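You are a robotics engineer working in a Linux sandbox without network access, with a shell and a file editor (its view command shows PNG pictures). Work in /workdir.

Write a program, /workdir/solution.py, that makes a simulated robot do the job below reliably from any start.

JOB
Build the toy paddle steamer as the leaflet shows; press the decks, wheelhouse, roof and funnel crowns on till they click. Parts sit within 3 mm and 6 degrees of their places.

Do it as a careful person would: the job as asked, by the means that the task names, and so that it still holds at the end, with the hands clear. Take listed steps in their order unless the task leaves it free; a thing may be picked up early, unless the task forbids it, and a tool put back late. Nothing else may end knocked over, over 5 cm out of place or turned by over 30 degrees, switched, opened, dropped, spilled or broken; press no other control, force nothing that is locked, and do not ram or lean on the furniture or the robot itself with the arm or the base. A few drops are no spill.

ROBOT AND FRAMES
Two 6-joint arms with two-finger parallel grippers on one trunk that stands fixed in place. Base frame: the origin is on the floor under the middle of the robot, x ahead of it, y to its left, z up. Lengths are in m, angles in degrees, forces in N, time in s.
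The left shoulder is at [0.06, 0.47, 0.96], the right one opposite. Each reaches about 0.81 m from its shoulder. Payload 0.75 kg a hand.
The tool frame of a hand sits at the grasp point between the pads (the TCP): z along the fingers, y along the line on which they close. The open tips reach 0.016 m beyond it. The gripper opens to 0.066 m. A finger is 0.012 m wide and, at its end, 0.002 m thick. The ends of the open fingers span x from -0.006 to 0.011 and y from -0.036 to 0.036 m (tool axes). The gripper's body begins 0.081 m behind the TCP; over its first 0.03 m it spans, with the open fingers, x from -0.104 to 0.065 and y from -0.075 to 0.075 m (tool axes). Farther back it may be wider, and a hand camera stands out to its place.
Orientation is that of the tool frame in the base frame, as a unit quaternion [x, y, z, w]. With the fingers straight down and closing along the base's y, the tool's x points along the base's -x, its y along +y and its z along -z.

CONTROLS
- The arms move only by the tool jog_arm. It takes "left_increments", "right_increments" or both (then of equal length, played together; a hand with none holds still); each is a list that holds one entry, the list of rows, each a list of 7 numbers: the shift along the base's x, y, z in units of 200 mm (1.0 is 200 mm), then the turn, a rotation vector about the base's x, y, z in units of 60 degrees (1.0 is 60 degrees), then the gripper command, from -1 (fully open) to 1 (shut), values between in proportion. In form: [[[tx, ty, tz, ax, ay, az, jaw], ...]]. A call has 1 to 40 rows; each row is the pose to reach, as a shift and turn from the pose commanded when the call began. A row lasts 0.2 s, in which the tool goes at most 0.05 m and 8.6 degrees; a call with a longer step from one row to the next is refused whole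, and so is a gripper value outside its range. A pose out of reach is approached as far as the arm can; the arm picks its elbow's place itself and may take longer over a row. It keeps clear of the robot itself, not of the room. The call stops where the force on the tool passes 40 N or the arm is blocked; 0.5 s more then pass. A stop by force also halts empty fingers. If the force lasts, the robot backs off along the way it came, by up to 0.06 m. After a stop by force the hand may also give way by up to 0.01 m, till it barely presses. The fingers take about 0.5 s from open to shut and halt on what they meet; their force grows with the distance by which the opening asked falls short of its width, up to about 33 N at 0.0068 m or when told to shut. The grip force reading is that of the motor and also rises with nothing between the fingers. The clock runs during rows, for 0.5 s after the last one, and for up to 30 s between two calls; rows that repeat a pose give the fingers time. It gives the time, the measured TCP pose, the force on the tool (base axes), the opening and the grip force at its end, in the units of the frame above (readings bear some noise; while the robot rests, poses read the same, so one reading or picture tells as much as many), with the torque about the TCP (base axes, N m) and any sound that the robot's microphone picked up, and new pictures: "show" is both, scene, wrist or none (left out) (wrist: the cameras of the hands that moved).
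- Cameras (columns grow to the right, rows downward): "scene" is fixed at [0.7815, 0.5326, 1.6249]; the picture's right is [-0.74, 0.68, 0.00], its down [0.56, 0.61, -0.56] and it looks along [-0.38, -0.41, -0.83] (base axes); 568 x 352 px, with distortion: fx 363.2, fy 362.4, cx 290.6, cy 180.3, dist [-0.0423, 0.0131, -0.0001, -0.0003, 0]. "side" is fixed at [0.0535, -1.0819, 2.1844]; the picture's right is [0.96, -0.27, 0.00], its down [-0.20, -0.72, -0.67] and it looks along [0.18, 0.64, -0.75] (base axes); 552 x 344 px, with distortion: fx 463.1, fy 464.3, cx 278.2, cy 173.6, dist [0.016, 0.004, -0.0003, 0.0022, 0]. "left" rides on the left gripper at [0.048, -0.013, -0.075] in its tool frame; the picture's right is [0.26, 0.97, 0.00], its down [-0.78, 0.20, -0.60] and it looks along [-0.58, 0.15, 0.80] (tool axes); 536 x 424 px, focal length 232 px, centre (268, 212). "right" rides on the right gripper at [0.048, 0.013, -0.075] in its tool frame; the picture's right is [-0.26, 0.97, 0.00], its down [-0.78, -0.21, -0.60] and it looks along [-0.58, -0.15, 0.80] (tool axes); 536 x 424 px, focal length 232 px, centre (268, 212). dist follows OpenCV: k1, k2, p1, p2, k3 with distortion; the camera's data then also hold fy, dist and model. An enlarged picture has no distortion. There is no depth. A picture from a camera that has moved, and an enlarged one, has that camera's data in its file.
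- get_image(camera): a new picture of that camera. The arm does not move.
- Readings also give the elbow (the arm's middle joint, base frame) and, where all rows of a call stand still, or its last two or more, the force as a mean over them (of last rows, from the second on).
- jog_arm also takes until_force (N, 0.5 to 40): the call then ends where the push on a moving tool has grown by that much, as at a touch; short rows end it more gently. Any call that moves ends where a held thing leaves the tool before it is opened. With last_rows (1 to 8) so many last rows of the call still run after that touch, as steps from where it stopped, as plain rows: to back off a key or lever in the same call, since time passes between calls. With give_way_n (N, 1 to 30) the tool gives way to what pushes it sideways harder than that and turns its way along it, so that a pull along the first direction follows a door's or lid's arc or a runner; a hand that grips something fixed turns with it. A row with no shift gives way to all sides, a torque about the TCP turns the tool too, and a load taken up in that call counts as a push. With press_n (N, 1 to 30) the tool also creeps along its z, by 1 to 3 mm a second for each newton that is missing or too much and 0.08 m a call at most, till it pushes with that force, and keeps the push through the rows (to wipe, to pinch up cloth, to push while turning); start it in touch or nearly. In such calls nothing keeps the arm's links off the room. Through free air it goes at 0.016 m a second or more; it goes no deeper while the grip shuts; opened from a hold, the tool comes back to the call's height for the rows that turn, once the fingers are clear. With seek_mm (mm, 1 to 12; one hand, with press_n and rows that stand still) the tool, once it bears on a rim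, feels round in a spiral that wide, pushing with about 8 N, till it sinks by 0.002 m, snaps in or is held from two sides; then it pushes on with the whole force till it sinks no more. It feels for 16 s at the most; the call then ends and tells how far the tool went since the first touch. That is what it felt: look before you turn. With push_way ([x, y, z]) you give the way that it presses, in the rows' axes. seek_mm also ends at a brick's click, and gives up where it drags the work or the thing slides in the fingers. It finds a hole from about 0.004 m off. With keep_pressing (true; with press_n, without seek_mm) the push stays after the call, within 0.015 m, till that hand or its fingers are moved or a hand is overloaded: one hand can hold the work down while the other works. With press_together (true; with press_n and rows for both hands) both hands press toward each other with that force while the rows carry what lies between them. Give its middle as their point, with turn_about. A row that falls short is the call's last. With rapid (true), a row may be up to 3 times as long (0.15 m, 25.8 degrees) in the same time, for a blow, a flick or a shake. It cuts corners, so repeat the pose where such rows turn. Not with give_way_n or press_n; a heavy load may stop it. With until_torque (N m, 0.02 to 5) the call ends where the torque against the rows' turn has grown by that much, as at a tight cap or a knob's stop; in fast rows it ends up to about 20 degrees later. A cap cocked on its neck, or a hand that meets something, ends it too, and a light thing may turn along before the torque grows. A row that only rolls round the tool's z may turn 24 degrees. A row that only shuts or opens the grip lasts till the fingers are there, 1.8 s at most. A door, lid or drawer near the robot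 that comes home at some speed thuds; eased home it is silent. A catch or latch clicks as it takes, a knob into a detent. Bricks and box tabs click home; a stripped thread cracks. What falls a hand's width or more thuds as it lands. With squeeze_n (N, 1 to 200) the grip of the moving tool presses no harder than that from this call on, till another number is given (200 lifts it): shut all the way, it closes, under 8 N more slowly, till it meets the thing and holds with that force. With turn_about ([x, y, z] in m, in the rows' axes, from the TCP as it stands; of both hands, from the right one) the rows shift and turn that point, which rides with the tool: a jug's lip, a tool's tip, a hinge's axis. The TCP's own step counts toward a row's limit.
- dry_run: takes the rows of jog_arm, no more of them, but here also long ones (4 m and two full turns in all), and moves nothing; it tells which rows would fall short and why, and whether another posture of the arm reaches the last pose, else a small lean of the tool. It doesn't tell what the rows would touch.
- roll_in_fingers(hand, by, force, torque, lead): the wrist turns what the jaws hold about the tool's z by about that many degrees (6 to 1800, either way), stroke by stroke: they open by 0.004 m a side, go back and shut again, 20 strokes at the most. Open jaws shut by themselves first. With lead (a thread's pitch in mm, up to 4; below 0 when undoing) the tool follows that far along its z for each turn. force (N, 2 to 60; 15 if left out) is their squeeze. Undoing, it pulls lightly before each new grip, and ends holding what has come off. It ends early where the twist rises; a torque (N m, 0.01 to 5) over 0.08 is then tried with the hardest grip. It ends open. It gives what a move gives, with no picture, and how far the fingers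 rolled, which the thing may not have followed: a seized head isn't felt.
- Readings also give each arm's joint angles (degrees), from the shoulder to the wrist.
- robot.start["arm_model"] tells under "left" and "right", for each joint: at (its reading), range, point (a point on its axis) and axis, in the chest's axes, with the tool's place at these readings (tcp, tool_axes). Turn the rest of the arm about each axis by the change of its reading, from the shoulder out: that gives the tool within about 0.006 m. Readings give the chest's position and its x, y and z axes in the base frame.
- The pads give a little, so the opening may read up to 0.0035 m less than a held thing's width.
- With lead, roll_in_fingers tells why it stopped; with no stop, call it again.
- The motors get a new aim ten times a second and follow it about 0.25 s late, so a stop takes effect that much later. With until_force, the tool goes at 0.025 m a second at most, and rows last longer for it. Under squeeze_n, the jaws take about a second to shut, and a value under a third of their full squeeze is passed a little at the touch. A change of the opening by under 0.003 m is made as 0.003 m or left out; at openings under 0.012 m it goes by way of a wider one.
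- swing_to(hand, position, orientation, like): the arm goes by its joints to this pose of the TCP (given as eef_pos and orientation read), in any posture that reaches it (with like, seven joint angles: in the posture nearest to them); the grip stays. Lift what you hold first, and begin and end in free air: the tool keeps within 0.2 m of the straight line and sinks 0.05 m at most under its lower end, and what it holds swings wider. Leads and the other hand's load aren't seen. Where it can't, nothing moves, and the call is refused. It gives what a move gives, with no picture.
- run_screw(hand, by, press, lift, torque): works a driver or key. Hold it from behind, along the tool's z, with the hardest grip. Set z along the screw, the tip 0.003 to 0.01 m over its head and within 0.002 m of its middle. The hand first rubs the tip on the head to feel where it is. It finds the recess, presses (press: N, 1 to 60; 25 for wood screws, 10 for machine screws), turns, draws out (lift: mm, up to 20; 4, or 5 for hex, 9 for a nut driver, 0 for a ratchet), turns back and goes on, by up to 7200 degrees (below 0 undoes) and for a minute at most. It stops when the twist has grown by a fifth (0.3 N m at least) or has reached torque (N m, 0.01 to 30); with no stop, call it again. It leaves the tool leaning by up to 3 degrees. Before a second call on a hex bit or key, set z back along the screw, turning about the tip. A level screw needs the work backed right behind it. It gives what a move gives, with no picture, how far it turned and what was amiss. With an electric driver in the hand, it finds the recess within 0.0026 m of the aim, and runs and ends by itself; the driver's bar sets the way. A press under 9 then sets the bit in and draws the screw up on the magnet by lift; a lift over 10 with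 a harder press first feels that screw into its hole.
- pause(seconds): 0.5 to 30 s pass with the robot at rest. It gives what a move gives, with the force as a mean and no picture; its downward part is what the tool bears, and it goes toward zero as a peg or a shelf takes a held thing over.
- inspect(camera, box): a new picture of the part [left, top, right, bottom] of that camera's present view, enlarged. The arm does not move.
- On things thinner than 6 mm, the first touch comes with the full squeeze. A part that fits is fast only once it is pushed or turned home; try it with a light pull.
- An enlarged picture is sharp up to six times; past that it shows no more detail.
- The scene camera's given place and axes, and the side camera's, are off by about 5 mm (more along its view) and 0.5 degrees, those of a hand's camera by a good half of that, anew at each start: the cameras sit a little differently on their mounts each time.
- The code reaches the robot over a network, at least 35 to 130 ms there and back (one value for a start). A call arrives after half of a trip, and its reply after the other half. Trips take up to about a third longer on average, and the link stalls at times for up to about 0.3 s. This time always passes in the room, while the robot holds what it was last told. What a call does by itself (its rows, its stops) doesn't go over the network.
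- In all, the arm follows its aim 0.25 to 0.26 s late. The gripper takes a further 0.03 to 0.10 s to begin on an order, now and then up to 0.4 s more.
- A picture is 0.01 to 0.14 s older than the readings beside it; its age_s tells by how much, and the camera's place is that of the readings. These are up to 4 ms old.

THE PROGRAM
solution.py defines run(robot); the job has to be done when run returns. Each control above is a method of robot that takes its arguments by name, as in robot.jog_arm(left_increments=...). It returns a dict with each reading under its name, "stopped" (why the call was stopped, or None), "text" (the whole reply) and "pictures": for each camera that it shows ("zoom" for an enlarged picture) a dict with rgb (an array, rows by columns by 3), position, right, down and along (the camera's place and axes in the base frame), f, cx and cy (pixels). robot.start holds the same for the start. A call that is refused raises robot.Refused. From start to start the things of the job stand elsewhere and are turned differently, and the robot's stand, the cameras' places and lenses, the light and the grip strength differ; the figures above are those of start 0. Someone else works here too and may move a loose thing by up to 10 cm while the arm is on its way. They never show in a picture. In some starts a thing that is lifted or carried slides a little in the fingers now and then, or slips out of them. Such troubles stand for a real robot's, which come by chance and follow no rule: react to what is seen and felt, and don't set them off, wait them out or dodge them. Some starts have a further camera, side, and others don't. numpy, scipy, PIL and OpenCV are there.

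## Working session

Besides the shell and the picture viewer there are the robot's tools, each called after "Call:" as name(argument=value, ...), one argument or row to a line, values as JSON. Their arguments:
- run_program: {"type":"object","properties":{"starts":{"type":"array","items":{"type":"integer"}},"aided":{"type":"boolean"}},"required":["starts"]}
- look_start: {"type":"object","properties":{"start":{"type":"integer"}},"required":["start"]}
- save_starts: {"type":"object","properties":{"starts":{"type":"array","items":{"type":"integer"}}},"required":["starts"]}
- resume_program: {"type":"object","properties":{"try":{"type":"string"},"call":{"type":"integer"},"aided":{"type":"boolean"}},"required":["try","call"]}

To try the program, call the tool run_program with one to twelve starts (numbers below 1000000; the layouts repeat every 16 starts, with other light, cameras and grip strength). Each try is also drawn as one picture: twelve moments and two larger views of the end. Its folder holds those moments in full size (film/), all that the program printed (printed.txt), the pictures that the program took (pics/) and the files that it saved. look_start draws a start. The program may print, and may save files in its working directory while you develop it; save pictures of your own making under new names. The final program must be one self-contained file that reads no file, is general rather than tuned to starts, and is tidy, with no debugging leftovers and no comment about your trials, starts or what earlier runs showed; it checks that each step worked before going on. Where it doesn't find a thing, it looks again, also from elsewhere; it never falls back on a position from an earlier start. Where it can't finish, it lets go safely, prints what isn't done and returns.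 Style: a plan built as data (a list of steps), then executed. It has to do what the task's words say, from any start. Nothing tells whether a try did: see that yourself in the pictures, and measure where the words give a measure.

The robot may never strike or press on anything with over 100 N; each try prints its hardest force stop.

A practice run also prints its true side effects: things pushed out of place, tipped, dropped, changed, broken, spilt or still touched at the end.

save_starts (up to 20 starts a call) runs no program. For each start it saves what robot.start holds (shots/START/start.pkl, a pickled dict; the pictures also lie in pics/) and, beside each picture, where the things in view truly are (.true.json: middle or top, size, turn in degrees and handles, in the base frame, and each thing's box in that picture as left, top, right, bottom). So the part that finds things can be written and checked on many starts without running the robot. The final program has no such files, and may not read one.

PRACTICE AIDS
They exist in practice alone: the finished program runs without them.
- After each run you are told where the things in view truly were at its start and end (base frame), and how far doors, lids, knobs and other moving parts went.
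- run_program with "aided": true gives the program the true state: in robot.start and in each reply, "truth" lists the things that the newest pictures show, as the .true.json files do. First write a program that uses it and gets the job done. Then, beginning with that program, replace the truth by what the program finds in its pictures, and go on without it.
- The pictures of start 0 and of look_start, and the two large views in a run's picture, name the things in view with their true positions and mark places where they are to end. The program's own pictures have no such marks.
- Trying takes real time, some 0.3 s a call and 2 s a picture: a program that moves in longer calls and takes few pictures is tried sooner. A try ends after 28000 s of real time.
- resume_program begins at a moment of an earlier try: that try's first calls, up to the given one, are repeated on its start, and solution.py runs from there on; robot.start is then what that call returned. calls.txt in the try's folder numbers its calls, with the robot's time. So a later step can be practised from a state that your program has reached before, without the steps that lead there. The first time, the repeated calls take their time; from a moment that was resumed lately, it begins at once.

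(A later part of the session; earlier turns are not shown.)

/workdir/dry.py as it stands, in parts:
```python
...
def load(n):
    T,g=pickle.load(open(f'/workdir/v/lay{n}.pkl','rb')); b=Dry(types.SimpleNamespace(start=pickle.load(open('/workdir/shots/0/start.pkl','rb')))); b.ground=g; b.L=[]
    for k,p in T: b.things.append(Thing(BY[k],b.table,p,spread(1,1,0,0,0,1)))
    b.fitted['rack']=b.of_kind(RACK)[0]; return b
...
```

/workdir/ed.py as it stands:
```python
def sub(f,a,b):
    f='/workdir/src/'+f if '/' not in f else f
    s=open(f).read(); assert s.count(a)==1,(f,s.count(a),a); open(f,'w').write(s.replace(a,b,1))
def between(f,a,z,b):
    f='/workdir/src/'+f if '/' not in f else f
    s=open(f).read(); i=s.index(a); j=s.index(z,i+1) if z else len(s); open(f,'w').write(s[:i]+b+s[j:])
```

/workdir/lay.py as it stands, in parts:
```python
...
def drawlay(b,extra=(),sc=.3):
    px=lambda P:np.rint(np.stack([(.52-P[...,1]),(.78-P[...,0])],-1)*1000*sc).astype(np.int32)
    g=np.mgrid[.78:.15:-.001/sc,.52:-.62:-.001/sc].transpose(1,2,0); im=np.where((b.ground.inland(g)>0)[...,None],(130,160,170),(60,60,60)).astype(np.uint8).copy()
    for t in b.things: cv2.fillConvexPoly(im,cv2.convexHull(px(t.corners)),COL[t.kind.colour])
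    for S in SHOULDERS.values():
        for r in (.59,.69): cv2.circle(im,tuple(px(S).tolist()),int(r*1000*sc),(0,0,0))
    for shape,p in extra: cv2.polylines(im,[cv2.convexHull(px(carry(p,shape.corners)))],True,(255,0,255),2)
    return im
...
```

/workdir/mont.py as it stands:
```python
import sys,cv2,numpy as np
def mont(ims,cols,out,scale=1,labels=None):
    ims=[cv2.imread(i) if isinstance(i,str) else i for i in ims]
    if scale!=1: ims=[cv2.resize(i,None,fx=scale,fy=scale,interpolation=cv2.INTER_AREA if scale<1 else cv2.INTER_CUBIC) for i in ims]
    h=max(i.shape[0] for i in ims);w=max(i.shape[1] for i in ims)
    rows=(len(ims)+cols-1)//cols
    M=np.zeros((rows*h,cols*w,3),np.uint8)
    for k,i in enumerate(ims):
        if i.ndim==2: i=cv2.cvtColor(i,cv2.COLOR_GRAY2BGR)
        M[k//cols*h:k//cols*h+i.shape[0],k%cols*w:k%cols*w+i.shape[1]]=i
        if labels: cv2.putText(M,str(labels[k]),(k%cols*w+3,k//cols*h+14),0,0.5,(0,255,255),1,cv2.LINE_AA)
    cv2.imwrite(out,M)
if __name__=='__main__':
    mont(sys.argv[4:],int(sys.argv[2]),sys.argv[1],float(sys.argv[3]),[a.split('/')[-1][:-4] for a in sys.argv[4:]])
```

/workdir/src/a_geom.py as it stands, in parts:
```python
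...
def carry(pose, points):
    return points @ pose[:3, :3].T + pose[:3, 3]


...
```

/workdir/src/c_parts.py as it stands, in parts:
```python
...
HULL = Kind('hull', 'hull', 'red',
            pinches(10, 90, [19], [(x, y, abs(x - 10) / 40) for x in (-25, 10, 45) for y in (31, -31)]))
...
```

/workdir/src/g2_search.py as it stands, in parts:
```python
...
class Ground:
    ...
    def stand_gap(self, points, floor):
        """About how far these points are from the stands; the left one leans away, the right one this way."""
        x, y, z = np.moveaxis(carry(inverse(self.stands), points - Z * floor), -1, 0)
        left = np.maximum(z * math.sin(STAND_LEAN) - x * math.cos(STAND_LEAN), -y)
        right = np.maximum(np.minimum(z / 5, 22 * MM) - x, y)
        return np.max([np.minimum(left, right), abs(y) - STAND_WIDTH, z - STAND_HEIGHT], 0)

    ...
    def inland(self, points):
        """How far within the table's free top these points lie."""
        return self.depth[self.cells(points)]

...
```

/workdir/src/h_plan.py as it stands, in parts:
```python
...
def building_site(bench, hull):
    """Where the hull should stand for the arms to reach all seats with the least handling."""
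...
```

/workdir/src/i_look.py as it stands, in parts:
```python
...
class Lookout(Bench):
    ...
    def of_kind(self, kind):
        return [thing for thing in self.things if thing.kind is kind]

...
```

```bash
cd /workdir && cat src/h_plan.py
```

```text
from g2_search import *


# ---------------------------------------------------------------- keeping clear of things

CLEARANCES = np.array([0, 1, 2, 3, 5, 8]) * MM
CROWDING = np.array([np.inf, 12, 5, 2.5, 1, 0.4, 0])    # the cost of keeping none, one, ... of them


class Relief:
    """The height of the table and some things on a grid of millimetres, and the leaflet stands behind."""

    def __init__(self, placed, ground, floor):
        self.ground, self.floor, self.corner = ground, floor, ground.GRID[0, 0, :2]
        heights = np.full(np.multiply(ground.depth.shape, round(ground.CELL / MM)), floor, np.float32)
        self.layers = [heights]
        for shape, pose in placed:
            cells = self.cells(carry(pose, shape.corners))
            (x0, y0), (x1, y1) = np.min(cells, 1), np.max(cells, 1) + 1
            beneath = np.mgrid[x0:x1, y0:y1].reshape(2, -1).T * MM + self.corner
            eye = carry(pose, shape.middle) + 100 * Z
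            rays = unit(np.insert(beneath, 2, floor, 1) - eye)
            top = eye[2] + cast([(shape, shifted(pose, -eye))], rays)[0] * rays[:, 2]
            heights[x0:x1, y0:y1] = np.maximum(heights[x0:x1, y0:y1], top.reshape(x1 - x0, y1 - y0))
        for step in np.diff(CLEARANCES):
            disc = cv2.getStructuringElement(cv2.MORPH_ELLIPSE, (2 * round(step / MM) + 1,) * 2)
            self.layers.append(cv2.dilate(self.layers[-1], disc) + np.float32(step / 2))

    def cells(self, points):
        return tuple(np.clip((points[..., axis] - self.corner[axis]) / MM + 0.5, 0, size - 1).astype(int)
                     for axis, size in enumerate(self.layers[0].shape))

    def headroom(self, points, layer=-1):
        """How far each set of points could sink before it touches a layer."""
        return (points[..., 2] - self.layers[layer][self.cells(points)]).min(-1)

    def bumps(self, shape, poses):
        """Whether a shape that slid to each of these poses would have run into anything."""
        points = carry_all(poses, skin_points(shape)[::3])
        return (self.headroom(points, 0) < -3 * MM) | (self.ground.stand_gap(points, self.floor).min(-1) < 0)

    def crowding(self, poses, gap):
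        """The cost of the clearance that the hand keeps at each of these poses."""
        fingers, body = carry_all(poses, finger_points(round(gap / MM))), carry_all(poses, HAND_BODY)
        cells = np.ravel_multi_index(self.cells(fingers), self.layers[0].shape)
        kept = sum((fingers[..., 2] > layer.take(cells)).all(-1) for layer in self.layers)
        near, far = (self.ground.stand_gap(points, self.floor).min(-1) for points in (fingers[..., ::2, :], body[..., HAND_CORNERS, :]))
        cost = CROWDING[np.minimum(kept, np.searchsorted(CLEARANCES, near / 2))] + 15 * np.exp(-abs(far) / (10 * MM))
        return np.where((self.headroom(body) > 0) & (far > 6 * MM), cost, np.inf)


@functools.cache
def finger_points(gap):
    """Points on the fingers, in the tool's frame, when they are this many millimetres apart."""
    points = []
    for solid in finger_pair(gap).solids:
        first, last = solid.body.outlines[[0, -1]]
        for share in (0, 0.05, 0.12, 0.2, 0.3, 0.42, 0.56, 0.7, 0.85) if solid.exact else (0, 0.3, 0.6):
            outline = (first + share * (last - first)) * (1 if solid.exact else (1.3, 1, 1))
            count = 2 if solid.exact and share < 0.25 else 4
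            points += [outline + k / count * (np.roll(outline, 1, 0) - outline) for k in range(count)]
    return np.concatenate(points)


def box_points(x0, x1, half_y, z0, z1):
    """Points on the sides and the front of a box in the tool's frame (mm)."""
    grid = np.mgrid[x0:x1:1j * ((x1 - x0) // 18 + 2), -half_y:half_y:1j * (half_y // 9 + 2), z0:z1:1j * ((z0 - z1) // 22 + 2)]
    shell = np.ones(grid.shape[1:], bool)
    shell[1:-1, 1:-1, 1:] = False
    return grid[:, shell].T * MM


HAND_BODY = np.concatenate([box_points(-28, 28, 77, -79, -112), box_points(36, 70, 34, -64, -112),
                            box_points(-106, -36, 32, -84, -140), box_points(-40, 45, 40, -125, -215)])
HAND_CORNERS = ConvexHull(HAND_BODY).vertices


@functools.cache
def skin_points(shape):
    """Points all over the convex skin of a shape."""
    hull = ConvexHull(shape.corners)
    shares = np.random.default_rng(0).dirichlet([0.6] * 3, 300)
    points = np.r_[shape.corners, (shares @ hull.points[hull.simplices]).reshape(-1, 3)]
    return points[np.unique(points // (7 * MM), axis=0, return_index=True)[1]]


# ---------------------------------------------------------------- choosing grasps

LOWEST = np.array([-120, -70, -55, -165, 19, -165]) * DEG
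HIGHEST = np.array([120, 66, 80, 165, 118, 165]) * DEG
TRUNK_ROOM = 0.195                                          # how far ahead of the shoulders a hand clears the trunk
SKEWS = (0, 5, -5, 10, -10, 16, -16, 22, -22)               # how far the closing fingers can turn a lying part
OPENINGS = ((16 * MM, 0), (10 * MM, 0.4), (6 * MM, 2))      # how much wider than a part to open, and the cost


@dataclass
class Grasps:
    poses: np.ndarray       # of the tool in the part's frame, by grasp and by look-alike turn of the part
    widths: np.ndarray
    costs: np.ndarray       # by grasp and by opening


@functools.cache
def grasps_of(kind):
    """All the ways in which the hand can hold a part without touching the rest of it."""
    def grazes(pose, gap, shifts):
        return any(kind.shape.contains(carry(pose, finger_points(round(gap)) + shift * MM)) for shift in shifts)

    poses, widths, costs = [], [], []
    pitches = Rotation.from_rotvec(np.outer(np.arange(0, 360, 5), Y * DEG)).as_matrix()
    for point, heading, width, cost in kind.pinches:
        if heading == 'up':
            bases = [turn(X * 90 * DEG), turn(-X * 90 * DEG)]
        else:
            headings = np.arange(0, 360, 15) if heading is None else np.array([heading, heading + 180])
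            bases = [turn(Z * (angle - 90) * DEG) for angle in headings[:max(1, len(headings) // kind.symmetry)]]
        rotations = (np.array(bases)[:, None] @ pitches).reshape(-1, 3, 3)
        for pose in frame(np.array(point) * MM - rotations @ PINCH, rotations):
            row = []
            for spare, extra in OPENINGS[::-1]:
                if grazes(pose, min(width + spare / MM, WIDEST / MM), (Z / 2, 2 * X, -2 * X, 2 * Y, -2 * Y)):
                    break
                row.insert(0, cost + extra)
            if row and not grazes(pose, width + 1.5, (X, -X)) and not kind.shape.contains(carry(pose, HAND_BODY)):
                poses.append(kind.turns @ pose)
                widths.append(width * MM)
                costs.append([np.inf] * (len(OPENINGS) - len(row)) + row)
    return Grasps(np.array(poses), np.array(widths), np.array(costs))


def strain(arm, poses):
    """How awkward these tool poses, and those a little above them, are for the arm; inf if out of reach."""
    result, downward = np.full(poses.shape[:-2], np.inf), poses[..., 2, 2] < -0.5
    poses = poses[downward]
    sight = unit(poses[:, :3, :3] @ (PINCH - arm.camera.base[:3, 3]))
    total = (np.arccos(np.minimum(-poses[:, 2, 2], 1)) / (22 * DEG)) ** 2 + 5 * np.maximum(-sight[:, 2] - 0.85, 0)
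    ahead = (poses[:, :3, 3] - 0.085 * poses[:, :3, 2] - arm.shoulder.pose[:3, 3])[:, 0]
    total += np.exp(np.minimum((TRUNK_ROOM - ahead) / (6 * MM), 9))
    for lift in (0, 50):
        angles = arm.angles_for(at(z=lift) @ poses)
        spare = np.minimum(angles - LOWEST, HIGHEST - angles).min(-1)
        total += np.where(spare > 0, np.exp(-abs(spare) / (8 * DEG)), np.inf)
    result[downward] = total
    return result


@dataclass
class Holds:
    """For each grasp of a part at one pose: its cost, its best look-alike, the tool's pose and the gap."""
    costs: np.ndarray
    twins: np.ndarray
    tools: np.ndarray
    gaps: np.ndarray


def holds(arm, relief, kind, pose, skews=(0,)):
    """Rate the grasps of a part at a pose; the closing fingers may have to turn it by one of `skews`."""
    grasps = grasps_of(kind)
    count, square = len(grasps.poses), pose @ grasps.poses @ frame(PINCH)
    best = Holds(np.full(count, np.inf), np.zeros(count, int), np.zeros((count, 4, 4)), np.zeros(count))
    for skew in np.multiply(skews, DEG):
        tools = frame(square[..., :3, 3], turn(Z * skew) @ square[..., :3, :3]) @ frame(-PINCH)
        strains = strain(arm, tools) + abs(skew) / (2 * DEG)
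        if skew:
            rows = np.flatnonzero(strains.min(1) < best.costs)
            strains[rows] += 10 * relief.bumps(kind.shape, tools[rows, :1] @ np.linalg.inv(grasps.poses[rows, :1]))
        for width, (opening, (spare, _)) in itertools.product(set(grasps.widths), enumerate(OPENINGS)):
            gap = min((width + 12 * MM * math.sin(abs(skew))) / math.cos(skew) + spare, WIDEST)
            least = strains + np.where(grasps.widths == width, grasps.costs[:, opening], np.inf)[:, None]
            for twins in np.argsort(least, 1).T:
                rows = np.flatnonzero(least[np.arange(count), twins] + 0.2 < best.costs)
                if not len(rows):
                    break
                costs = least[rows, twins[rows]] + relief.crowding(tools[rows, twins[rows]], gap)
                rows, costs = rows[costs < best.costs[rows]], costs[costs < best.costs[rows]]
                best.costs[rows], best.gaps[rows] = costs, gap
                best.twins[rows], best.tools[rows] = twins[rows], tools[rows, twins[rows]]
    return best


# ---------------------------------------------------------------- choosing places and routes

HANDLING = 5    # the cost of one more pick and place


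def stretch(arm, points, axes=None):
    """A quick guess at the strain of working at these points, the hand leaning only along `axes` if given."""
    offset = (points - SHOULDERS[arm.side])[..., :2]
    way, least = unit(offset) if axes is None else axes[..., :2], np.inf
    for tilt in range(-50, 51, 10):
        wrist = length(offset - 0.215 * math.sin(tilt * DEG) * way)
        least = np.minimum(least, (tilt / 22) ** 2 + np.exp(np.maximum(wrist - 0.565, 0.25 - wrist) / 0.015))
    return least


def places(kind, ups, ground, floor, taken):
    """Poses at which a part could rest on the table, by attitude and spot, and the room around each."""
    rotations = attitudes(kind, ups)
    spots = ground.GRID[::4, ::4][ground.depth[::4, ::4] > 30 * MM]
    heights = floor - (kind.shape.corners @ rotations[:, 2].T).min(0)
    poses = frame(spots + heights[:, None, None] * Z, rotations[:, None])
    room = np.min([ndimage.distance_transform_edt(~ground.under(taken)) * ground.CELL, ground.depth,
                   ground.stand_gap(ground.GRID, 0) - 10 * MM], 0)
    outline = skin_points(kind.shape)
    outline = outline[::1 + len(outline) // 150]
    return poses, np.array([room[ground.cells(carry_all(row, outline))].min(-1) for row in poses])


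def resting_places(bench, thing, ups, taken):
    """A choice of free places on the table that suit either arm or both, and what each costs."""
    poses, room = places(thing.kind, ups, bench.ground, bench.floor, taken)
    costs = np.where(room > 8 * MM, 8 * np.exp(-room.clip(0) / 0.022), np.inf)
    costs += 3 * length(poses[..., :3, 3] - thing.pose[:3, 3]) + 5 * np.exp(-bench.ground.inland(poses[..., 3]) / 0.03)
    costs += np.where(abs(poses[..., 2, 2]) > 0.9, {MAST: np.inf, PILLAR: 2 * HANDLING}.get(thing.kind, 0), 0)
    left, right = (stretch(arm, poses[0, :, :3, 3]) for arm in bench.arms)
    chosen = {pair for guess in (2 * left, left + right, (left + right) / 3, 2 * right)
              for pair in enumerate((costs + guess).argmin(1))}
    return {Step('table', thing.kind, 'table', inverse(bench.table.pose) @ poses[pair], 0): costs[pair]
            for pair in sorted(chosen) if costs[pair] < np.inf}


def hindrance(corners, thing):
    """How steeply something with these corners rises beside a part."""
    return np.max((corners[:, 2] - thing.middle[2]) / (length((corners - thing.middle)[:, :2]) + 10 * MM)).clip(0)


def berth_gap(sites, thing):
    """How much room, beyond what the hand needs, a loose part has beside a hull at each of these sites."""
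    outline = thing.corners[ConvexHull(thing.corners[:, :2]).vertices]
    local = (np.r_[outline, (outline + np.roll(outline, 1, 0)) / 2] - sites[..., None, :3, 3]) @ sites[..., :3, :3]
    gap = length(np.stack([local[..., 0] - local[..., 0].clip(-125 * MM, 102 * MM), local[..., 1]], -1)).min(-1) - 36 * MM
    built = itertools.takewhile(lambda step: step.kind is not thing.kind, PLAN)
    return gap - 14 * MM - 0.25 * max((BERTHS[step.name][2, 3] for step in built), default=0)


def building_site(bench, hull):
    """Where the hull should stand for the arms to reach all seats with the least handling."""
    loose = [thing for thing in bench.things if thing.kind not in (HULL, RACK)]
    sites, room = places(HULL, (HULL.up,), bench.ground, bench.floor,
                         [thing.corners for thing in bench.things if thing.kind is RACK])
    costs = np.r_[0, HANDLING + 8 * np.exp(-room[room > 15 * MM] / 0.022)]
    sites = np.r_[[hull.pose], sites[room > 15 * MM]]
    costs += (np.arccos(np.clip(sites[:, :3, 0] @ hull.pose[:3, 0], -1, 1)) / (70 * DEG)) ** 2
    for kind in {step.kind for step in PLAN}:
        for thing, step in zip((thing for thing in loose if thing.kind is kind), (step for step in PLAN if step.kind is kind)):
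            berths, square = sites @ BERTHS[step.name], kind in (MOTOR, BALLAST, MAIN_DECK, WHEEL, SALOON)
            fetch = np.array([[stretch(arm, thing.middle)] for arm in bench.arms])
            bring = np.array([stretch(arm, berths[:, :3, 3], sites[:, :3, 0] if square else None) for arm in bench.arms])
            passed = 2 * (fetch.min() + bring.min(0)) + HANDLING * {MAST: 20, PILLAR: 4, MAIN_DECK: 6}.get(kind, 2)
            gap = berth_gap(sites, thing)
            direct = 2 * np.maximum(fetch, bring).min(0) + HANDLING * 2 * np.exp(-gap.clip(0) / 0.012)
            costs += np.where(gap > 0, np.minimum(direct, passed), passed)
    bench.site_costs = costs  # DEV
    return sites[costs.argmin()]


@dataclass
class Errand:
    """Something that an arm is to do with a part."""
    arm: Arm
    thing: Thing
    cost: float             # of the part's whole way
    reach: np.ndarray       # the tool's pose in the part's frame when it gets there
    gaps: tuple             # how wide to open when coming and when leaving

    def source(self, height):
        """The tool's pose this far (mm) above where it meets the part."""
        return at(z=height) @ self.thing.pose @ self.reach


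@dataclass
class Tow(Errand):
    """Pulling a part over the table with the shut fingers behind it."""
    pull: np.ndarray        # the tool's shift
    result: np.ndarray      # where the part should end


@dataclass
class Leg(Errand):
    """One pick and place."""
    step: Step              # where it leads
    carrier: Node           # what is to bear the part there
    width: float
    grasp: np.ndarray       # the tool's pose in the part's frame once the fingers are closed
    twin: np.ndarray        # the look-alike turn of the part that is to match the seat
    offset: np.ndarray = field(default_factory=at)      # how to aim off the seat, in the carrier's frame

    def target(self, height):
        """The tool's pose that has the held part this far (mm) above its seat."""
        return self.carrier.pose @ at(z=height) @ self.offset @ self.step.seat @ inverse(self.thing.local @ self.twin)

    @property
    def miss(self):
        """How far the part is from its seat (mm)."""
        middle = self.thing.shape.middle
        return (carry(inverse(self.carrier.pose) @ self.thing.pose @ self.twin, middle) - carry(self.step.seat, middle)) / MM

    @property
    def engaged(self):
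        return length(self.miss[:2]) < 3 and abs(self.miss[2]) < self.step.depth - 2.2


def cheapest(errands):
    return min(filter(None, errands), key=lambda errand: errand.cost, default=None)


def first_leg(bench, relief, thing, stops):
    """The start of the cheapest way to bring a part to a final stop, or None.

    A stop is (its step, its pose, its cost, whether it is final).
    """
    steps, poses, extras, finals = zip((None, thing.pose, 0, False), *stops)
    grasps = grasps_of(thing.kind)
    skews = (0,) if thing.kind.symmetry == ROUND and thing.upright else SKEWS
    rated = [[holds(arm, relief, thing.kind, pose, (0,) if index else skews) for index, pose in enumerate(poses)]
             for arm in bench.arms]
    costs = np.array([[hold.costs for hold in row] for row in rated]) * (1 + np.c_[[final and step.depth > 0 for step, final in zip(steps, finals)]])
    costs += bench.whim * bench.random.exponential(size=(2, 1, costs.shape[2]))
    legs = np.array([(costs[:, [start]] + costs).min((0, 2)) for start in range(len(poses))]) + HANDLING + extras
    legs += 3 * bench.whim * bench.random.exponential(size=len(poses))
    totals, following, _ = csgraph.dijkstra(legs.T, indices=np.flatnonzero(finals), min_only=True, return_predecessors=True)
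    if totals[0] == np.inf:
        return None
    stop = following[0]
    side, row = np.unravel_index((costs[:, 0] + costs[:, stop]).argmin(), costs[:, 0].shape)
    start, end = rated[side][0], rated[side][stop]
    grasp, last = (grasps.poses[row, hold.twins[row]] for hold in (start, end))
    return Leg(bench.arms[side], thing, totals[0], inverse(thing.pose) @ start.tools[row], (start.gaps[row], end.gaps[row]),
               steps[stop], bench.fitted[steps[stop].onto], grasps.widths[row], grasp, grasp @ inverse(last))


def easiest_hold(bench, relief, kind, pose):
    return min(holds(arm, relief, kind, pose, SKEWS).costs.min() for arm in bench.arms)


@functools.cache
def hooks():
    """Poses of the shut fingers from which they can pull on a point at the origin, against the x axis."""
    turns = [turn(turn(Z * way * DEG) @ Y * -lean * DEG) @ turn(Z * spin * DEG) @ turn(Y * math.pi)
             for lean in range(6, 50, 7) for way in range(-40, 41, 20) for spin in range(-90, 91, 45)]
    poses = frame(rotation=np.array(turns)) @ frame(-PINCH)
    poses = shifted(poses, np.outer(carry_all(poses, finger_points(0))[..., 2].min(1), -Z))
    return np.concatenate([at(x=behind) @ poses for behind in range(10, 32, 4)])


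def tows(bench, thing, ignored=()):
    """The ways to pull a part that cannot be grasped to where it can."""
    def rate(relief, tools):
        rows = np.isfinite(costs)
        costs[rows] += relief.crowding(tools[rows], 0)

    whole, around = bench.relief(*ignored), bench.relief(thing, *ignored)
    level = np.r_[thing.middle[:2], thing.corners[:, 2].min() + 3 * MM]
    for arm, bearing, share in itertools.product(bench.arms, range(-60, 61, 15), (0.12, 0.3, 0.5, 0.7, 0.88)):
        x, y, _ = level - SHOULDERS[arm.side]
        heading = turn(Z * (math.atan2(y, x) + bearing * DEG))
        away, across = heading[:, 0], (thing.corners - level) @ heading[:, 1]
        eye = level + heading @ (0.3, across.min() + share * np.ptp(across), 0)
        (depth,), _, _, (normal,) = cast([(thing.shape, shifted(thing.pose, -eye))], -away[None])
        for distance in np.array([15, 30, 45]) * MM if normal @ away > 0.85 else ():
            touch, pull = eye - depth * away, -(distance + 5 * MM) * away
            swing = np.cross(touch - level, -away) / (length(touch - level) ** 2 + 0.6 * thing.shape.radius ** 2)
            result = frame(touch - distance * away, turn(distance * swing)) @ shifted(thing.pose, -touch)
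            if around.bumps(thing.shape, result) or bench.ground.inland(level + pull) < 20 * MM:
                break
            tools = frame(touch, heading) @ hooks()
            costs = strain(arm, tools) + strain(arm, shifted(tools, pull)) + 2 * abs(tools[:, :3, 1] @ away)
            rate(whole, tools)
            rate(around, shifted(tools, pull))
            cost = costs.min() < np.inf and costs.min() + 2 * easiest_hold(bench, around, thing.kind, result)
            if 0 < cost < np.inf:
                yield Tow(arm, thing, cost, inverse(thing.pose) @ tools[costs.argmin()], (0, 0), pull, result)


def blocker(bench, thing):
    """A neighbour that has to go before a part can be grasped or pulled, if there is one."""
    others = sorted(set(bench.loose) - {thing}, key=lambda other: -hindrance(other.corners, thing))[:4]
    for count in range(len(others) + 1):
        gone = others[:count]
        if easiest_hold(bench, bench.relief(thing, *gone), thing.kind, thing.pose) < np.inf or any(tows(bench, thing, gone)):
            return gone[-1:]
    return []
```

```bash
cd /workdir && ls runs | tr '\n' ' '; echo; for d in runs/03[0-9]* runs/04*; do [ -f $d/log.txt ] && grep -nE "left the tool|shifted in the" $d/log.txt | while IFS=: read ln rest; do echo "$(basename $d) $(echo $rest | cut -c1-50) | $(head -$ln $d/log.txt | grep LEG | tail -1 | sed -E 's/cost.*spare//; s/real.*//')"; done; done; for d in runs/03[6-9]* runs/04*; do [ -f $d/log.txt ] && echo -n "$(basename $d):$(grep -c LEG $d/log.txt) "; done
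```

```text
008_start7 016_start0 016_start1 016_start2 016_start3 016_start4 016_start5 016_start6 016_start7 017_start10 017_start11 017_start12 017_start13 017_start14 017_start15 017_start8 017_start9 031_start23 031_start24 032_start24 032_start7 033_start32 033_start33 033_start35 033_start39 033_start41 034_start33 035_start48 035_start51 036_start34 036_start37 036_start38 036_start42 036_start43 037_start4 038_start36 038_start38 038_start41 038_start42 039_start38 040_start38 041_start42 042_start20 042_start21 042_start28 042_start29 043_start20 044_start16 044_start17 044_start26 044_start30 044_start31 
031_start24 [1008 1138s] MISHAP the life ring has shifted in t | [993 1123s] LEG life ring -> life ring left  [16. 16.] [0.41 0.16] [0.31 0.03] 
036_start38 [777 841s] MISHAP stopped in row 4 (right hand): t | [763 818s] LEG upper deck -> upper deck right  [16. 16.] [ 0.48 -0.35] [ 0.42 -0.08] 
036_start42 [241 274s] MISHAP stopped in row 11 (right hand):  | [229 260s] LEG ballast -> ballast right  [16. 16.] [ 0.59 -0.42] [ 0.44 -0.11] 
036_start43 [294 328s] MISHAP stopped in row 4 (left hand): th | [281 311s] LEG main deck -> main deck left  [16. 10.] [0.61 0.26] [0.4  0.01] 
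038_start36 [1684 1474s] MISHAP the main deck has shifted in t | [1671 1459s] LEG main deck -> table left  [23. 16.] [0.64 0.17] [0.63 0.24] 
038_start38 [1151 1250s] MISHAP stopped in row 4 (left hand):  | [1104 1187s] LEG main deck -> main deck left  [16. 10.] [0.54 0.31] [ 0.36 -0.03] 
038_start42 [120 141s] MISHAP stopped in row 4 (right hand): t | [109 125s] LEG ballast -> table right  [16. 16.] [ 0.48 -0.04] [ 0.51 -0.29] 
038_start42 [918 981s] MISHAP stopped in row 7 (left hand): th | [903 966s] LEG life ring -> life ring left  [16. 16.] [0.46 0.05] [ 0.36 -0.02] 
042_start29 [79 91s] MISHAP stopped in row 38 (right hand): th | [67 47s] LEG motor -> table right  [16. 16.] [ 0.39 -0.01] [ 0.43 -0.51] 
042_start29 [314 342s] MISHAP stopped in row 5 (left hand): th | [301 328s] LEG saloon -> saloon left  [16. 16.] [0.5  0.25] [0.42 0.04] 
044_start16 [700 800s] MISHAP stopped in row 32 (right hand):  | [688 777s] LEG roof -> roof right  [16. 16.] [ 0.42 -0.17] [0.35 0.09] 
044_start17 [719 809s] MISHAP stopped in row 14 (right hand):  | [704 792s] LEG crown -> forward crown right  [16. 16.] [ 0.24 -0.46] [ 0.38 -0.07] 
036_start34:34 036_start37:4 036_start38:27 036_start42:12 036_start43:26 038_start36:33 038_start38:34 038_start41:23 038_start42:30 040_start38:1 041_start42:1 042_start20:7 042_start21:26 042_start28:25 042_start29:26 043_start20:26 044_start16:20 044_start17:27 044_start26:26 044_start30:26 044_start31:25 
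```

```bash
cd /workdir && cat x2.py dry.py; cat src/f_arm.py
```

```text
"""Logging harness round the real program."""
import os; os.environ['OPENBLAS_NUM_THREADS']='1'
import sys,time,pickle,resource; sys.path[:0]=['/workdir','/workdir/src']
from j_work import *
import j_work,pshapes
from rec import Rec,records
cv2.setNumThreads(1)
np.set_printoptions(suppress=True,linewidth=200,precision=3)
U=np.repeat([MM,DEG],3)
OPT=dict(mishaps=5,until=None)
def tilt(T): return angle_between(T[:3,2],-Z)/DEG
class Logged(Builder):
    def __init__(s,robot):
        s.fits=[]; s.words=[]; s.t0=time.time(); super().__init__(robot)
    def note(s,*a): print(f'[{s.robot.n} {s.robot.t:.0f}s]',*a,file=open('log.txt','a'))
    def recover(s,*a):
        OPT['mishaps']-=1
        if OPT['mishaps']<0: raise Defeat('dev limit')
        super().recover(*a)
    def perform(s,step):
        super().perform(step)
        if step.name==OPT['until']: raise Defeat('dev stop')
    def noted_fit(s,view,t,fit):
        if fit:
            d=twist_between(t.seen_from(view.arm.camera)[0],fit.pose)/U
            s.fits.append((fit.outline,fit.pose)); s.words.append(f'{t.kind.name} {fit.quality:.2f} d{length(d[:3]):.1f}/{length(d[3:]):.1f}')
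    def photograph(s,*a): s.fits=[]; s.words=[]; dump(s,f's/{s.robot.n+1}.pkl'); return super().photograph(*a)
    def looked(s,view):
        os.makedirs('o',exist_ok=True); cv2.imwrite(f'o/{s.robot.n}.jpg',pshapes.draw(view,s.fits)); s.note('  look','; '.join(s.words))
    def state(s,arm,tag,miss):
        r=arm.reply; h=arm.side
        s.note('  '+tag,miss.round(1),'F',r[h+'_contact_force'],{k:v for k,v in r.items() if not k.startswith(('left_','right_','chest','left joints','right joints')) and k not in('t','text','pictures','truth') and v} or '')
    def noted_leg(s,l):
        if hasattr(s.robot,'n'): dump(s,f's/L{s.robot.n}.pkl')
        if isinstance(l,Tow): return s.note('LEG TOW',l.thing.kind.name,l.arm.side,'%.1f'%l.cost,l.pull.round(3),(carry(l.reach,PINCH)/MM).round(),round(tilt(l.source(0))))
        T=l.thing.pose@l.reach; E=l.carrier.pose@l.step.seat@inverse(l.twin)@l.grasp
        s.note('LEG',l.thing.kind.name,'->',l.step.name,l.arm.side,'cost %.1f tilt %.0f/%.0f skew %.0f'%(l.cost,tilt(T),tilt(E),length(twist_between(l.reach,l.grasp)[3:])/DEG),'pinch',(carry(l.grasp,PINCH)/MM).round(0),'spare',((np.array(l.gaps)-l.width)/MM).round(),T[:2,3].round(2),E[:2,3].round(2),'real %.0f cpu %.0f rss %d'%(time.time()-s.t0,time.process_time(),resource.getrusage(0).ru_maxrss/1024))
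import c_parts
CONST=[k for k in vars(c_parts).values() if isinstance(k,Kind)]+PLAN+list(SHAPES.values())+RACK_SEATS
def dump(b,path):
    class P(pickle.Pickler):
        def persistent_id(s,o):
            if o is b.robot: return 'robot'
            if o is b.ground and o is not None: return 'ground'
            if o is b.fits: return 'list'
            if isinstance(o,(Kind,Step,Shape)): return next((i for i,c in enumerate(CONST) if c is o),None)
    d=os.path.dirname(path); os.makedirs(d,exist_ok=True)
    if getattr(dump,'g',0) is not b.ground: pickle.dump(b.ground,open(d+'/ground.pkl','wb')); dump.g=b.ground
    P(open(path,'wb')).dump(b)
def undump(path,robot):
    class Q(pickle.Unpickler):
        def persistent_load(s,i): return robot if i=='robot' else [] if i=='list' else pickle.load(open(os.path.dirname(path)+'/ground.pkl','rb')) if i=='ground' else CONST[i]
    b=Q(open(path,'rb')).load()
    for a in b.arms: a.__dict__.setdefault('sounds',[])
    return b
def run(robot): j_work.run(Rec(robot),Logged)
def resume(robot,folder,n):
    r=Rec(robot); r.start=next(records(f'/workdir/runs/{folder}/rec.pkl'))[2]; r.n=n; b=undump(f'/workdir/runs/{folder}/s/L{n}.pkl',r)
    Logged.take_stock=lambda s:None; b.t0=time.time()
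    if 'hull' in b.fitted: Logged.site_hull=lambda s:None
    j_work.run(r,lambda r:b)
class Play:
    """Gives back recorded replies."""
    class End(Exception): pass
    def __init__(s,folder): s.it=records(f'/workdir/runs/{folder}/rec.pkl'); s.start=next(s.it)[2]; s.n=0; s.t=0
    def __getattr__(s,name):
        def call(**kw):
            r=next(s.it,None)
            if not r or r[0]!=name: raise Play.End(s.n)
            s.n+=1; s.t=r[2].get('t',s.t); return r[2]
        return call
"""Plan a whole build offline, teleporting the parts."""
from x2 import *
import types,c_parts
from lay import drawlay,BY
from mont import mont
class Dry(Logged):
    def note(s,*a):
        if V: print(*a)
    def recover(s,*a): raise Defeat('x')
    def tow(s,t): print('TOW',t.cost,t.pull,carry(t.reach,PINCH),tilt(t.source(0))); t.thing.put(s.table,inverse(s.table.pose)@t.result,SEATED)
    def pick(s,l): s.L.append(l)
    def place(s,l): l.thing.put(s.fitted[l.step.onto],l.step.seat,SEATED)
def load(n):
    T,g=pickle.load(open(f'/workdir/v/lay{n}.pkl','rb')); b=Dry(types.SimpleNamespace(start=pickle.load(open('/workdir/shots/0/start.pkl','rb')))); b.ground=g; b.L=[]
    for k,p in T: b.things.append(Thing(BY[k],b.table,p,spread(1,1,0,0,0,1)))
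    b.fitted['rack']=b.of_kind(RACK)[0]; return b
V='-v' in sys.argv
if __name__=='__main__':
  for n in [int(a) for a in sys.argv[1:] if a!='-v']:
    b=load(n); bad=[]
    try:
        b.site_hull()
        for st in PLAN:
            try:
                if st.kind not in b.missing or st.kind is PILLAR and 'forward star' not in st.name: b.perform(st)
            except Defeat as e:
                bad.append(st.name); t=[t for t in b.loose if t.kind is st.kind][0]; t.put(b.fitted[st.onto],st.seat,SEATED); b.fitted[st.name]=t
    except Defeat as e: bad.append(str(e))
    print(n,'%.0fs'%(time.time()-b.t0),len(b.L),'legs FAIL' if bad else 'legs',bad or '',' '.join('%s%s:%s%.0f/%.0f'%(l.thing.kind.name.split()[0][:4],'>'*(l.step.name in('table','rack')),l.arm.side[0],l.cost,tilt(l.step.seat@inverse(l.twin)@l.grasp)) for l in b.L if l.cost>12 or l.step.name in('table','rack','hull')),flush=True)
    cv2.imwrite(f'v/dry{n}.png',drawlay(load(n),[(HULL.shape,b.site)]+[(l.thing.shape,l.step.seat) for l in b.L if l.step.name=='table']))
from e_belief import *


# ---------------------------------------------------------------- driving an arm

STIFFNESS = np.array([43, 265, 227, 78, 37, 10.4])              # of the joints, N m per radian
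PLAY = np.array([0.27, 0.74, 0.39, 0.05, 0.08, 0.26]) * DEG     # how far a joint trails its command
JITTER = np.array([0.06, 0.14, 0.18, 0.13, 0.2, 0.3]) * DEG     # and how much that scatters
PINCH = np.array([3.1, 0, 15.5]) * MM                           # where the fingertips hold, in the tool
WIDEST = 66 * MM
STEADY = dict(give_way_n=30)                                    # the arm tracks small steps best this way


@functools.cache
def finger_pair(gap):
    """The fingers in the tool's frame, this many millimetres apart."""
    tip = (17.2, -1.9, 8.2, 0.06, 1.66), (-40, -21.9, 19.3, 5.5, 27.2)
    root = (-39.9, -22, 23, 5.5, 27), (-48, -26, 28, 6.3, 28), (-57, -27, 29, 7, 28), (-82, -21, 22, 7.5, 28)
    return Shape(*[
        Solid('black', Loft([[(x, sign * (y + gap / 2), z) for x, y in ((x0, y0), (x1, y0), (x1, y1), (x0, y1))]
                             for z, x0, x1, y0, y1 in levels]), exact=levels is tip)
        for levels in (tip, root) for sign in (1, -1)])


def sag(angles):
    """How far its own weight turns each joint from its command."""
    upper = LINKS[1, 0] * math.cos(angles[1]) + LINKS[1, 2] * math.sin(angles[1])
    fore = LINKS[2, 0] * math.cos(angles[1] + angles[2])
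    torque = -2.5 * forward(angles)[1][2] + (0, 15 * upper + 4.5 * fore, 4.5 * fore, 0, 0, 0)
    return torque / STIFFNESS


def stride(twists):
    """How long a move counts as: by its shift or, if that tells more, by its turn."""
    return np.maximum(length(twists[..., :3]), 0.3 * length(twists[..., 3:]))


class Mishap(Exception):
    """Something did not go as planned; the step may be tried again."""


class Arm:
    def __init__(self, robot, belief, side):
        self.robot, self.side = robot, side
        self.shoulder = Node(belief, None, frame(SHOULDERS[side]), spread(7, 4, 4, 0.4, 0.4, 0))
        self.linkage = Linkage(belief, self.shoulder)
        self.tool = Node(belief, self.linkage, at(), spread(0, 0, 0, 0, 0, 0))
        self.read(robot.start)
        mount = inverse(self.reading) @ camera_pose(robot.start['pictures'][side])
        self.camera = Node(belief, self.tool, mount, spread(2.5, 2.5, 3, 0.2, 0.2, 0.2))
        self.mountings = []
        self.command = self.angles - sag(self.angles)
        self.gap = WIDEST
        self.load = None
        self.sounds = []

    def read(self, reply):
        self.reply, self.opening = reply, reply[f'{self.side}_opening']
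        self.touching = reply[f'{self.side}_contact_force'][2] > 6.5
        self.locate(frame(reply[f'{self.side}_eef_pos'], Rotation.from_quat(reply[f'{self.side}_orientation']).as_matrix()))

    def read_picture(self, picture):
        """The arm may have settled since its last reading; a picture's camera pose tells where."""
        self.mountings.append(twist_between(self.camera.base, inverse(self.reading) @ camera_pose(picture)))
        self.locate(camera_pose(picture) @ inverse(nudged(self.camera.base, np.median(self.mountings, 0))))

    def locate(self, reading):
        self.reading, self.angles = reading, joints_for(shifted(reading, -SHOULDERS[self.side]))
        self.suppose(self.angles)

    def suppose(self, angles):
        """Set the arm's model to these joint readings."""
        travel = length(angles - self.linkage.angles)
        if travel:
            self.tool.fade(min(travel / (20 * DEG), 1), spread(0.3, 0.3, 0.3, 0.1, 0.1, 0.1))
            self.tool.loosen(spread(0.1, 0.1, 0.1, 0.04, 0.04, 0.04))
            self.linkage.angles = angles

    def angles_for(self, poses):
        """The joint readings at which the tool truly has these poses."""
        return joints_for(inverse(self.shoulder.pose) @ poses) - self.linkage.offsets

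    def pose_at(self, angles):
        return self.shoulder.pose @ forward(angles + self.linkage.offsets)[0]

    @property
    def fingers(self):
        return finger_pair(round(self.opening / MM * 2) / 2)

    @property
    def clicked(self):
        """Whether a part was heard to snap home, and not to pop off again."""
        return bool(self.sounds) and self.sounds[-1] != 'pop'

    def send(self, commands, **options):
        """Command the joints through these angles, one row each."""
        steps = []
        for before, after in zip([self.command] + commands, commands):
            count = 1 + int(stride(twist_between(forward(before)[0], forward(after)[0])) / (43 * MM))
            steps += list(np.linspace(before, after, count + 1)[1:])
        for first in range(0, len(steps), 40):
            origin, rows = forward(self.command)[0], []
            for command in steps[first:first + 40]:
                twist = twist_between(origin, forward(command)[0])
                rows.append([*twist[:3] / 0.2, *twist[3:] / (60 * DEG), 1 - 2 * self.gap / WIDEST])
            try:
                self.read(self.robot.jog_arm(**{f'{self.side}_increments': [np.array(rows).tolist()]}, **options))
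            except self.robot.Refused as refusal:
                raise Mishap(str(refusal)) from refusal
            self.command = steps[first:first + 40][-1]
            self.sounds += re.findall('snap|click|pop', str(self.reply.get('heard')))
            if self.reply['stopped']:
                self.command = self.angles - sag(self.angles) / 2
                raise Mishap(self.reply['stopped'])

    def follow(self, path, speed=0.16, free=True, **options):
        """Take the joints along a path of angles, allowing for their sag and play.

        Where a move through free air ends tells how far the supposed command has drifted.
        """
        path = np.array([self.angles, *path])
        if np.isnan(path).any():
            raise Mishap('a place is out of reach')
        poses = [forward(angles)[0] for angles in path]
        twists = np.array([twist_between(*pair) for pair in zip(poses, poses[1:])])
        rows = np.r_[0, np.cumsum(stride(twists)) / (0.2 * speed)]
        count = math.ceil(rows[-1] + 0.5)
        times = np.minimum(np.arange(1, count + 1) / (count - 0.5), 1) * rows[-1]
        commands, before = [], self.angles
        lean = np.clip((self.command - self.angles + sag(self.angles)) / PLAY, -0.99, 0.99)
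        for angles in np.stack([np.interp(times, rows, column) for column in path.T], 1):
            moving = abs(angles - before) > JITTER / 2
            lean, before = np.where(moving, np.sign(angles - before), lean), np.where(moving, angles, before)
            commands.append(angles - sag(angles) + lean * PLAY)
        self.send(commands + commands[-1:], **options)
        if free:
            lead = self.command - self.angles + sag(self.angles)
            expected = np.where(abs(lean) == 1, lean * PLAY, lead.clip(-PLAY, PLAY))
            self.command = self.command - (lead - expected) * (0.8 if count > 4 else 0.5)

    def slide(self, pose, speed=0.1, free=True):
        """Take the tool straight to a pose."""
        start = self.pose_at(self.angles)
        twist = twist_between(start, pose @ inverse(self.tool.local))
        count = 1 + int(stride(twist) / (8 * MM))
        self.follow([self.angles_for(nudged(start, twist * (k + 1) / count)) for k in range(count)],
                    speed, free, **STEADY)

    def grip(self, gap, **options):
        self.gap = gap
        self.send([self.command], **STEADY, **options)

    def press(self, force):
        """Bear down at the fingertips with this force; the robot may cut it short."""
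        rates = in_axes(self.shoulder.pose[:3, :3]) @ self.linkage.solved()[1]
        torque = -force * (lever(self.tool.pose[:3, :3] @ PINCH) @ rates)[2]
        goal = self.angles - sag(self.angles) + torque / STIFFNESS
        with contextlib.suppress(Mishap):
            self.send(list(np.linspace(self.command, goal, 4)[1:]))
```

```bash
cd /workdir && cat lay.py; cat > t51.py <<'E'
from dry import *
def one(n):
    b=load(n); hull=b.of_kind(HULL)[0]; site=building_site(b,hull)
    P=carry(site,np.array([[-124,0,0],[0,0,0],[110,0,0]])*MM)
    print(n,'stay' if np.allclose(site,hull.pose) else 'move',site[:2,3].round(2),(b.ground.inland(P)/MM).round(),(b.ground.stand_gap(P+Z*.05,b.floor)/MM).round(),'cost %.0f'%b.site_costs.min(),flush=True)
    return drawlay(b,[(HULL.shape,site)])
import multiprocessing as mp
ims=mp.Pool(2).map(one,range(16)); print(ims[0].shape)
mont([cv2.resize(i,None,fx=400/i.shape[1],fy=400/i.shape[1],interpolation=cv2.INTER_AREA) for i in ims],4,'v/a.png',1,[str(i) for i in range(16)])
E
python t51.py
```

```text
from x1 import *
from mont import mont
import c_parts,types
BY={k.name:k for k in vars(c_parts).values() if isinstance(k,Kind)}
def loadlay(s):
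    T,g=pickle.load(open(f'/workdir/v/lay{s}.pkl','rb')); b=Bench(types.SimpleNamespace(start=pickle.load(open('/workdir/shots/0/start.pkl','rb')))); b.ground=g
    for n,p in T: b.things.append(Thing(BY[n],b.table,p,spread(1,1,0,0,0,1)))
    return b
COL=dict(red=(0,0,200),cream=(120,220,230),blue=(200,60,0),teal=(150,150,0),orange=(0,120,255),white=(255,255,255),pale=(255,255,255),yellow=(0,200,255),brown=(20,60,110),steel=(200,200,200),striped=(150,150,255),grey=(90,90,90),black=(0,0,0),green=(0,170,0),beech=(90,140,190))
def drawlay(b,extra=(),sc=.3):
    px=lambda P:np.rint(np.stack([(.52-P[...,1]),(.78-P[...,0])],-1)*1000*sc).astype(np.int32)
    g=np.mgrid[.78:.15:-.001/sc,.52:-.62:-.001/sc].transpose(1,2,0); im=np.where((b.ground.inland(g)>0)[...,None],(130,160,170),(60,60,60)).astype(np.uint8).copy()
    for t in b.things: cv2.fillConvexPoly(im,cv2.convexHull(px(t.corners)),COL[t.kind.colour])
    for S in SHOULDERS.values():
        for r in (.59,.69): cv2.circle(im,tuple(px(S).tolist()),int(r*1000*sc),(0,0,0))
    for shape,p in extra: cv2.polylines(im,[cv2.convexHull(px(carry(p,shape.corners)))],True,(255,0,255),2)
    return im
if __name__=='__main__': mont([drawlay(loadlay(s)) for s in range(16)],4,'v/a.png',1,range(16))
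2 move [ 0.42 -0.06] [126. 129.  40.] [134. 217. 291.] cost 77
0 move [0.37 0.06] [49. 57. 63.] [288. 280. 273.] cost 76
3 move [ 0.43 -0.06] [ 89. 145.  40.] [100. 206. 297.] cost 98
1 move [ 0.38 -0.06] [126. 127.  42.] [134. 216. 289.] cost 105
4 move [ 0.4  -0.02] [63. 59. 52.] [275. 279. 282.] cost 122
6 move [ 0.42 -0.08] [ 69. 155.  46.] [ 83. 195. 290.] cost 77
5 move [ 0.37 -0.08] [128.  80.  36.] [214. 257. 295.] cost 76
8 move [ 0.4  -0.05] [136. 120.  38.] [143. 224. 296.] cost 64
7 move [0.35 0.05] [152.  96.  44.] [194. 243. 287.] cost 70
10 move [ 0.46 -0.11] [ 84. 124.  36.] [133. 219. 295.] cost 131
9 move [0.4  0.05] [ 76. 140.  41.] [107. 205. 291.] cost 61
11 move [0.4  0.02] [128.  84.  48.] [222. 258. 289.] cost 80
12 move [ 0.42 -0.03] [168. 112.  44.] [170. 234. 290.] cost 79
14 move [ 0.42 -0.03] [101. 120.  36.] [142. 224. 296.] cost 78
13 move [0.42 0.03] [ 84. 144.  44.] [ 91. 192. 278.] cost 68
15 move [ 0.34 -0.03] [52. 56. 60.] [284. 279. 276.] cost 70
(189, 342, 3)
```

View /workdir/v/a.png

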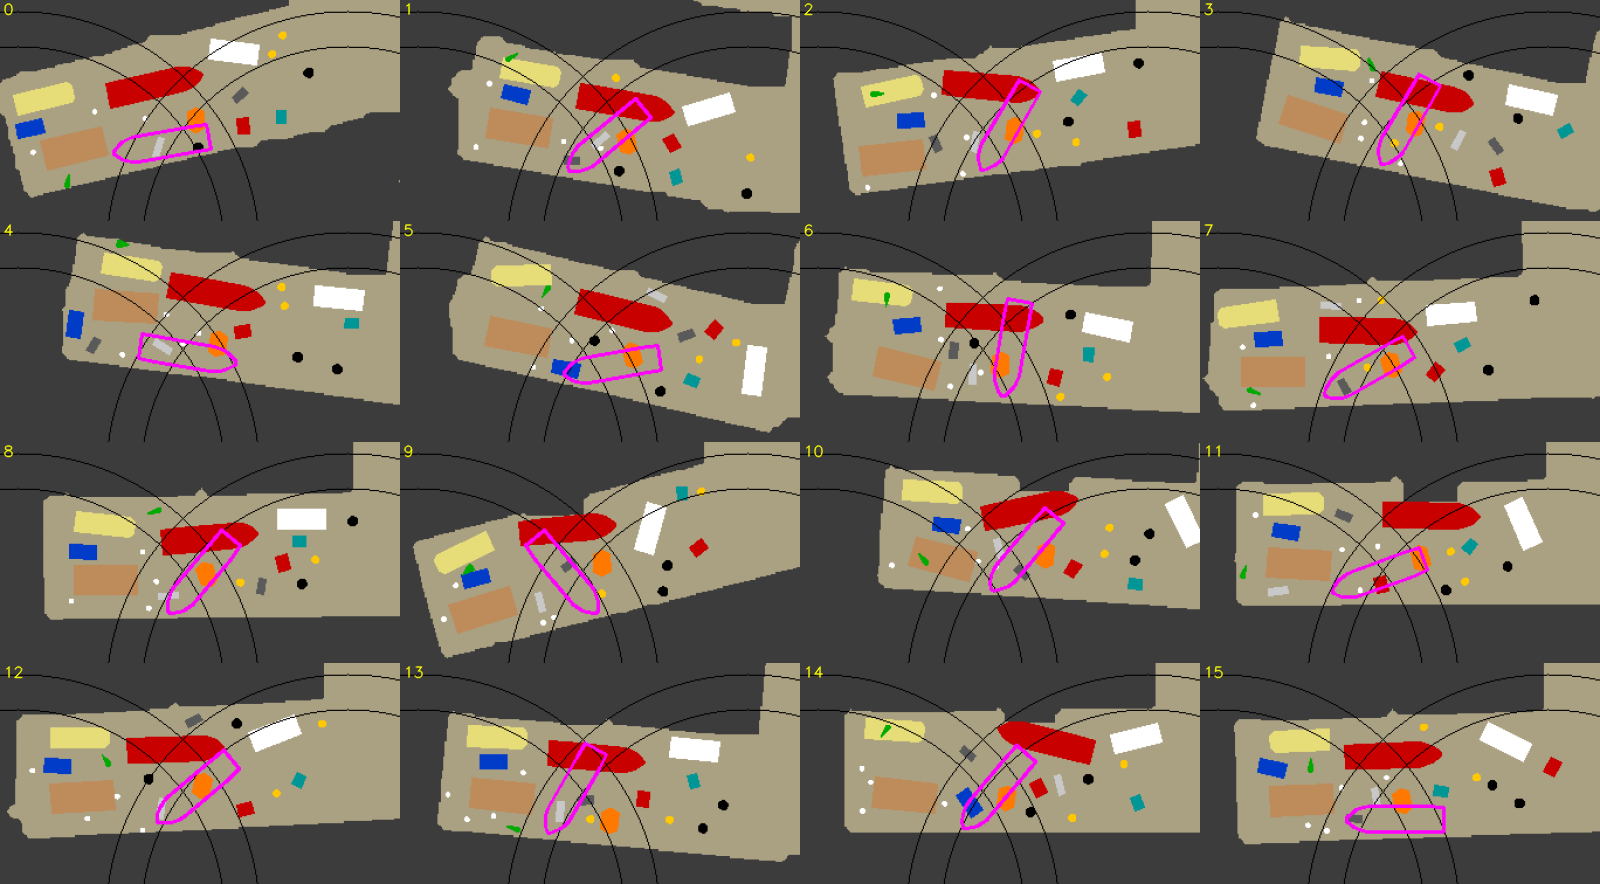

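```bash
cd /workdir && python - <<'E'
from ed import *
sub('h_plan','''            costs += np.where(gap > 0, np.minimum(direct, passed), passed)
''','''            costs += np.where(gap > 0, np.minimum(direct, passed), passed)
            costs += 5 * np.exp(-bench.ground.inland(berths[:, :3, 3]) / 0.07)
''')
E
python t51.py | sort -n
```

```text
(189, 342, 3)
0 move [0.37 0.06] [49. 57. 63.] [288. 280. 273.] cost 76
1 move [ 0.38 -0.06] [126. 127.  42.] [134. 216. 289.] cost 105
2 move [ 0.42 -0.06] [126. 129.  40.] [134. 217. 291.] cost 77
3 move [ 0.43 -0.06] [ 89. 145.  40.] [100. 206. 297.] cost 98
4 move [ 0.4  -0.02] [63. 59. 52.] [275. 279. 282.] cost 122
5 move [ 0.37 -0.08] [128.  80.  36.] [214. 257. 295.] cost 76
6 move [ 0.42 -0.08] [ 69. 155.  46.] [ 83. 195. 290.] cost 77
7 move [0.35 0.05] [152.  96.  44.] [194. 243. 287.] cost 70
8 move [ 0.4  -0.05] [136. 120.  38.] [143. 224. 296.] cost 64
9 move [0.4  0.05] [ 76. 140.  41.] [107. 205. 291.] cost 61
10 move [ 0.46 -0.11] [ 84. 124.  36.] [133. 219. 295.] cost 131
11 move [0.4  0.02] [128.  84.  48.] [222. 258. 289.] cost 80
12 move [ 0.42 -0.03] [168. 112.  44.] [170. 234. 290.] cost 79
13 move [0.42 0.03] [ 84. 144.  44.] [ 91. 192. 278.] cost 68
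14 move [ 0.42 -0.03] [101. 120.  36.] [142. 224. 296.] cost 78
15 move [ 0.34 -0.03] [52. 56. 60.] [284. 279. 276.] cost 70Traceback (most recent call last):
  File "<stdin>", line 2, in <module>
  File "/workdir/ed.py", line 3, in sub
    s=open(f).read(); assert s.count(a)==1,(f,s.count(a),a); open(f,'w').write(s.replace(a,b,1))
      ~~~~^^^
FileNotFoundError: [Errno 2] No such file or directory: '/workdir/src/h_plan'
```

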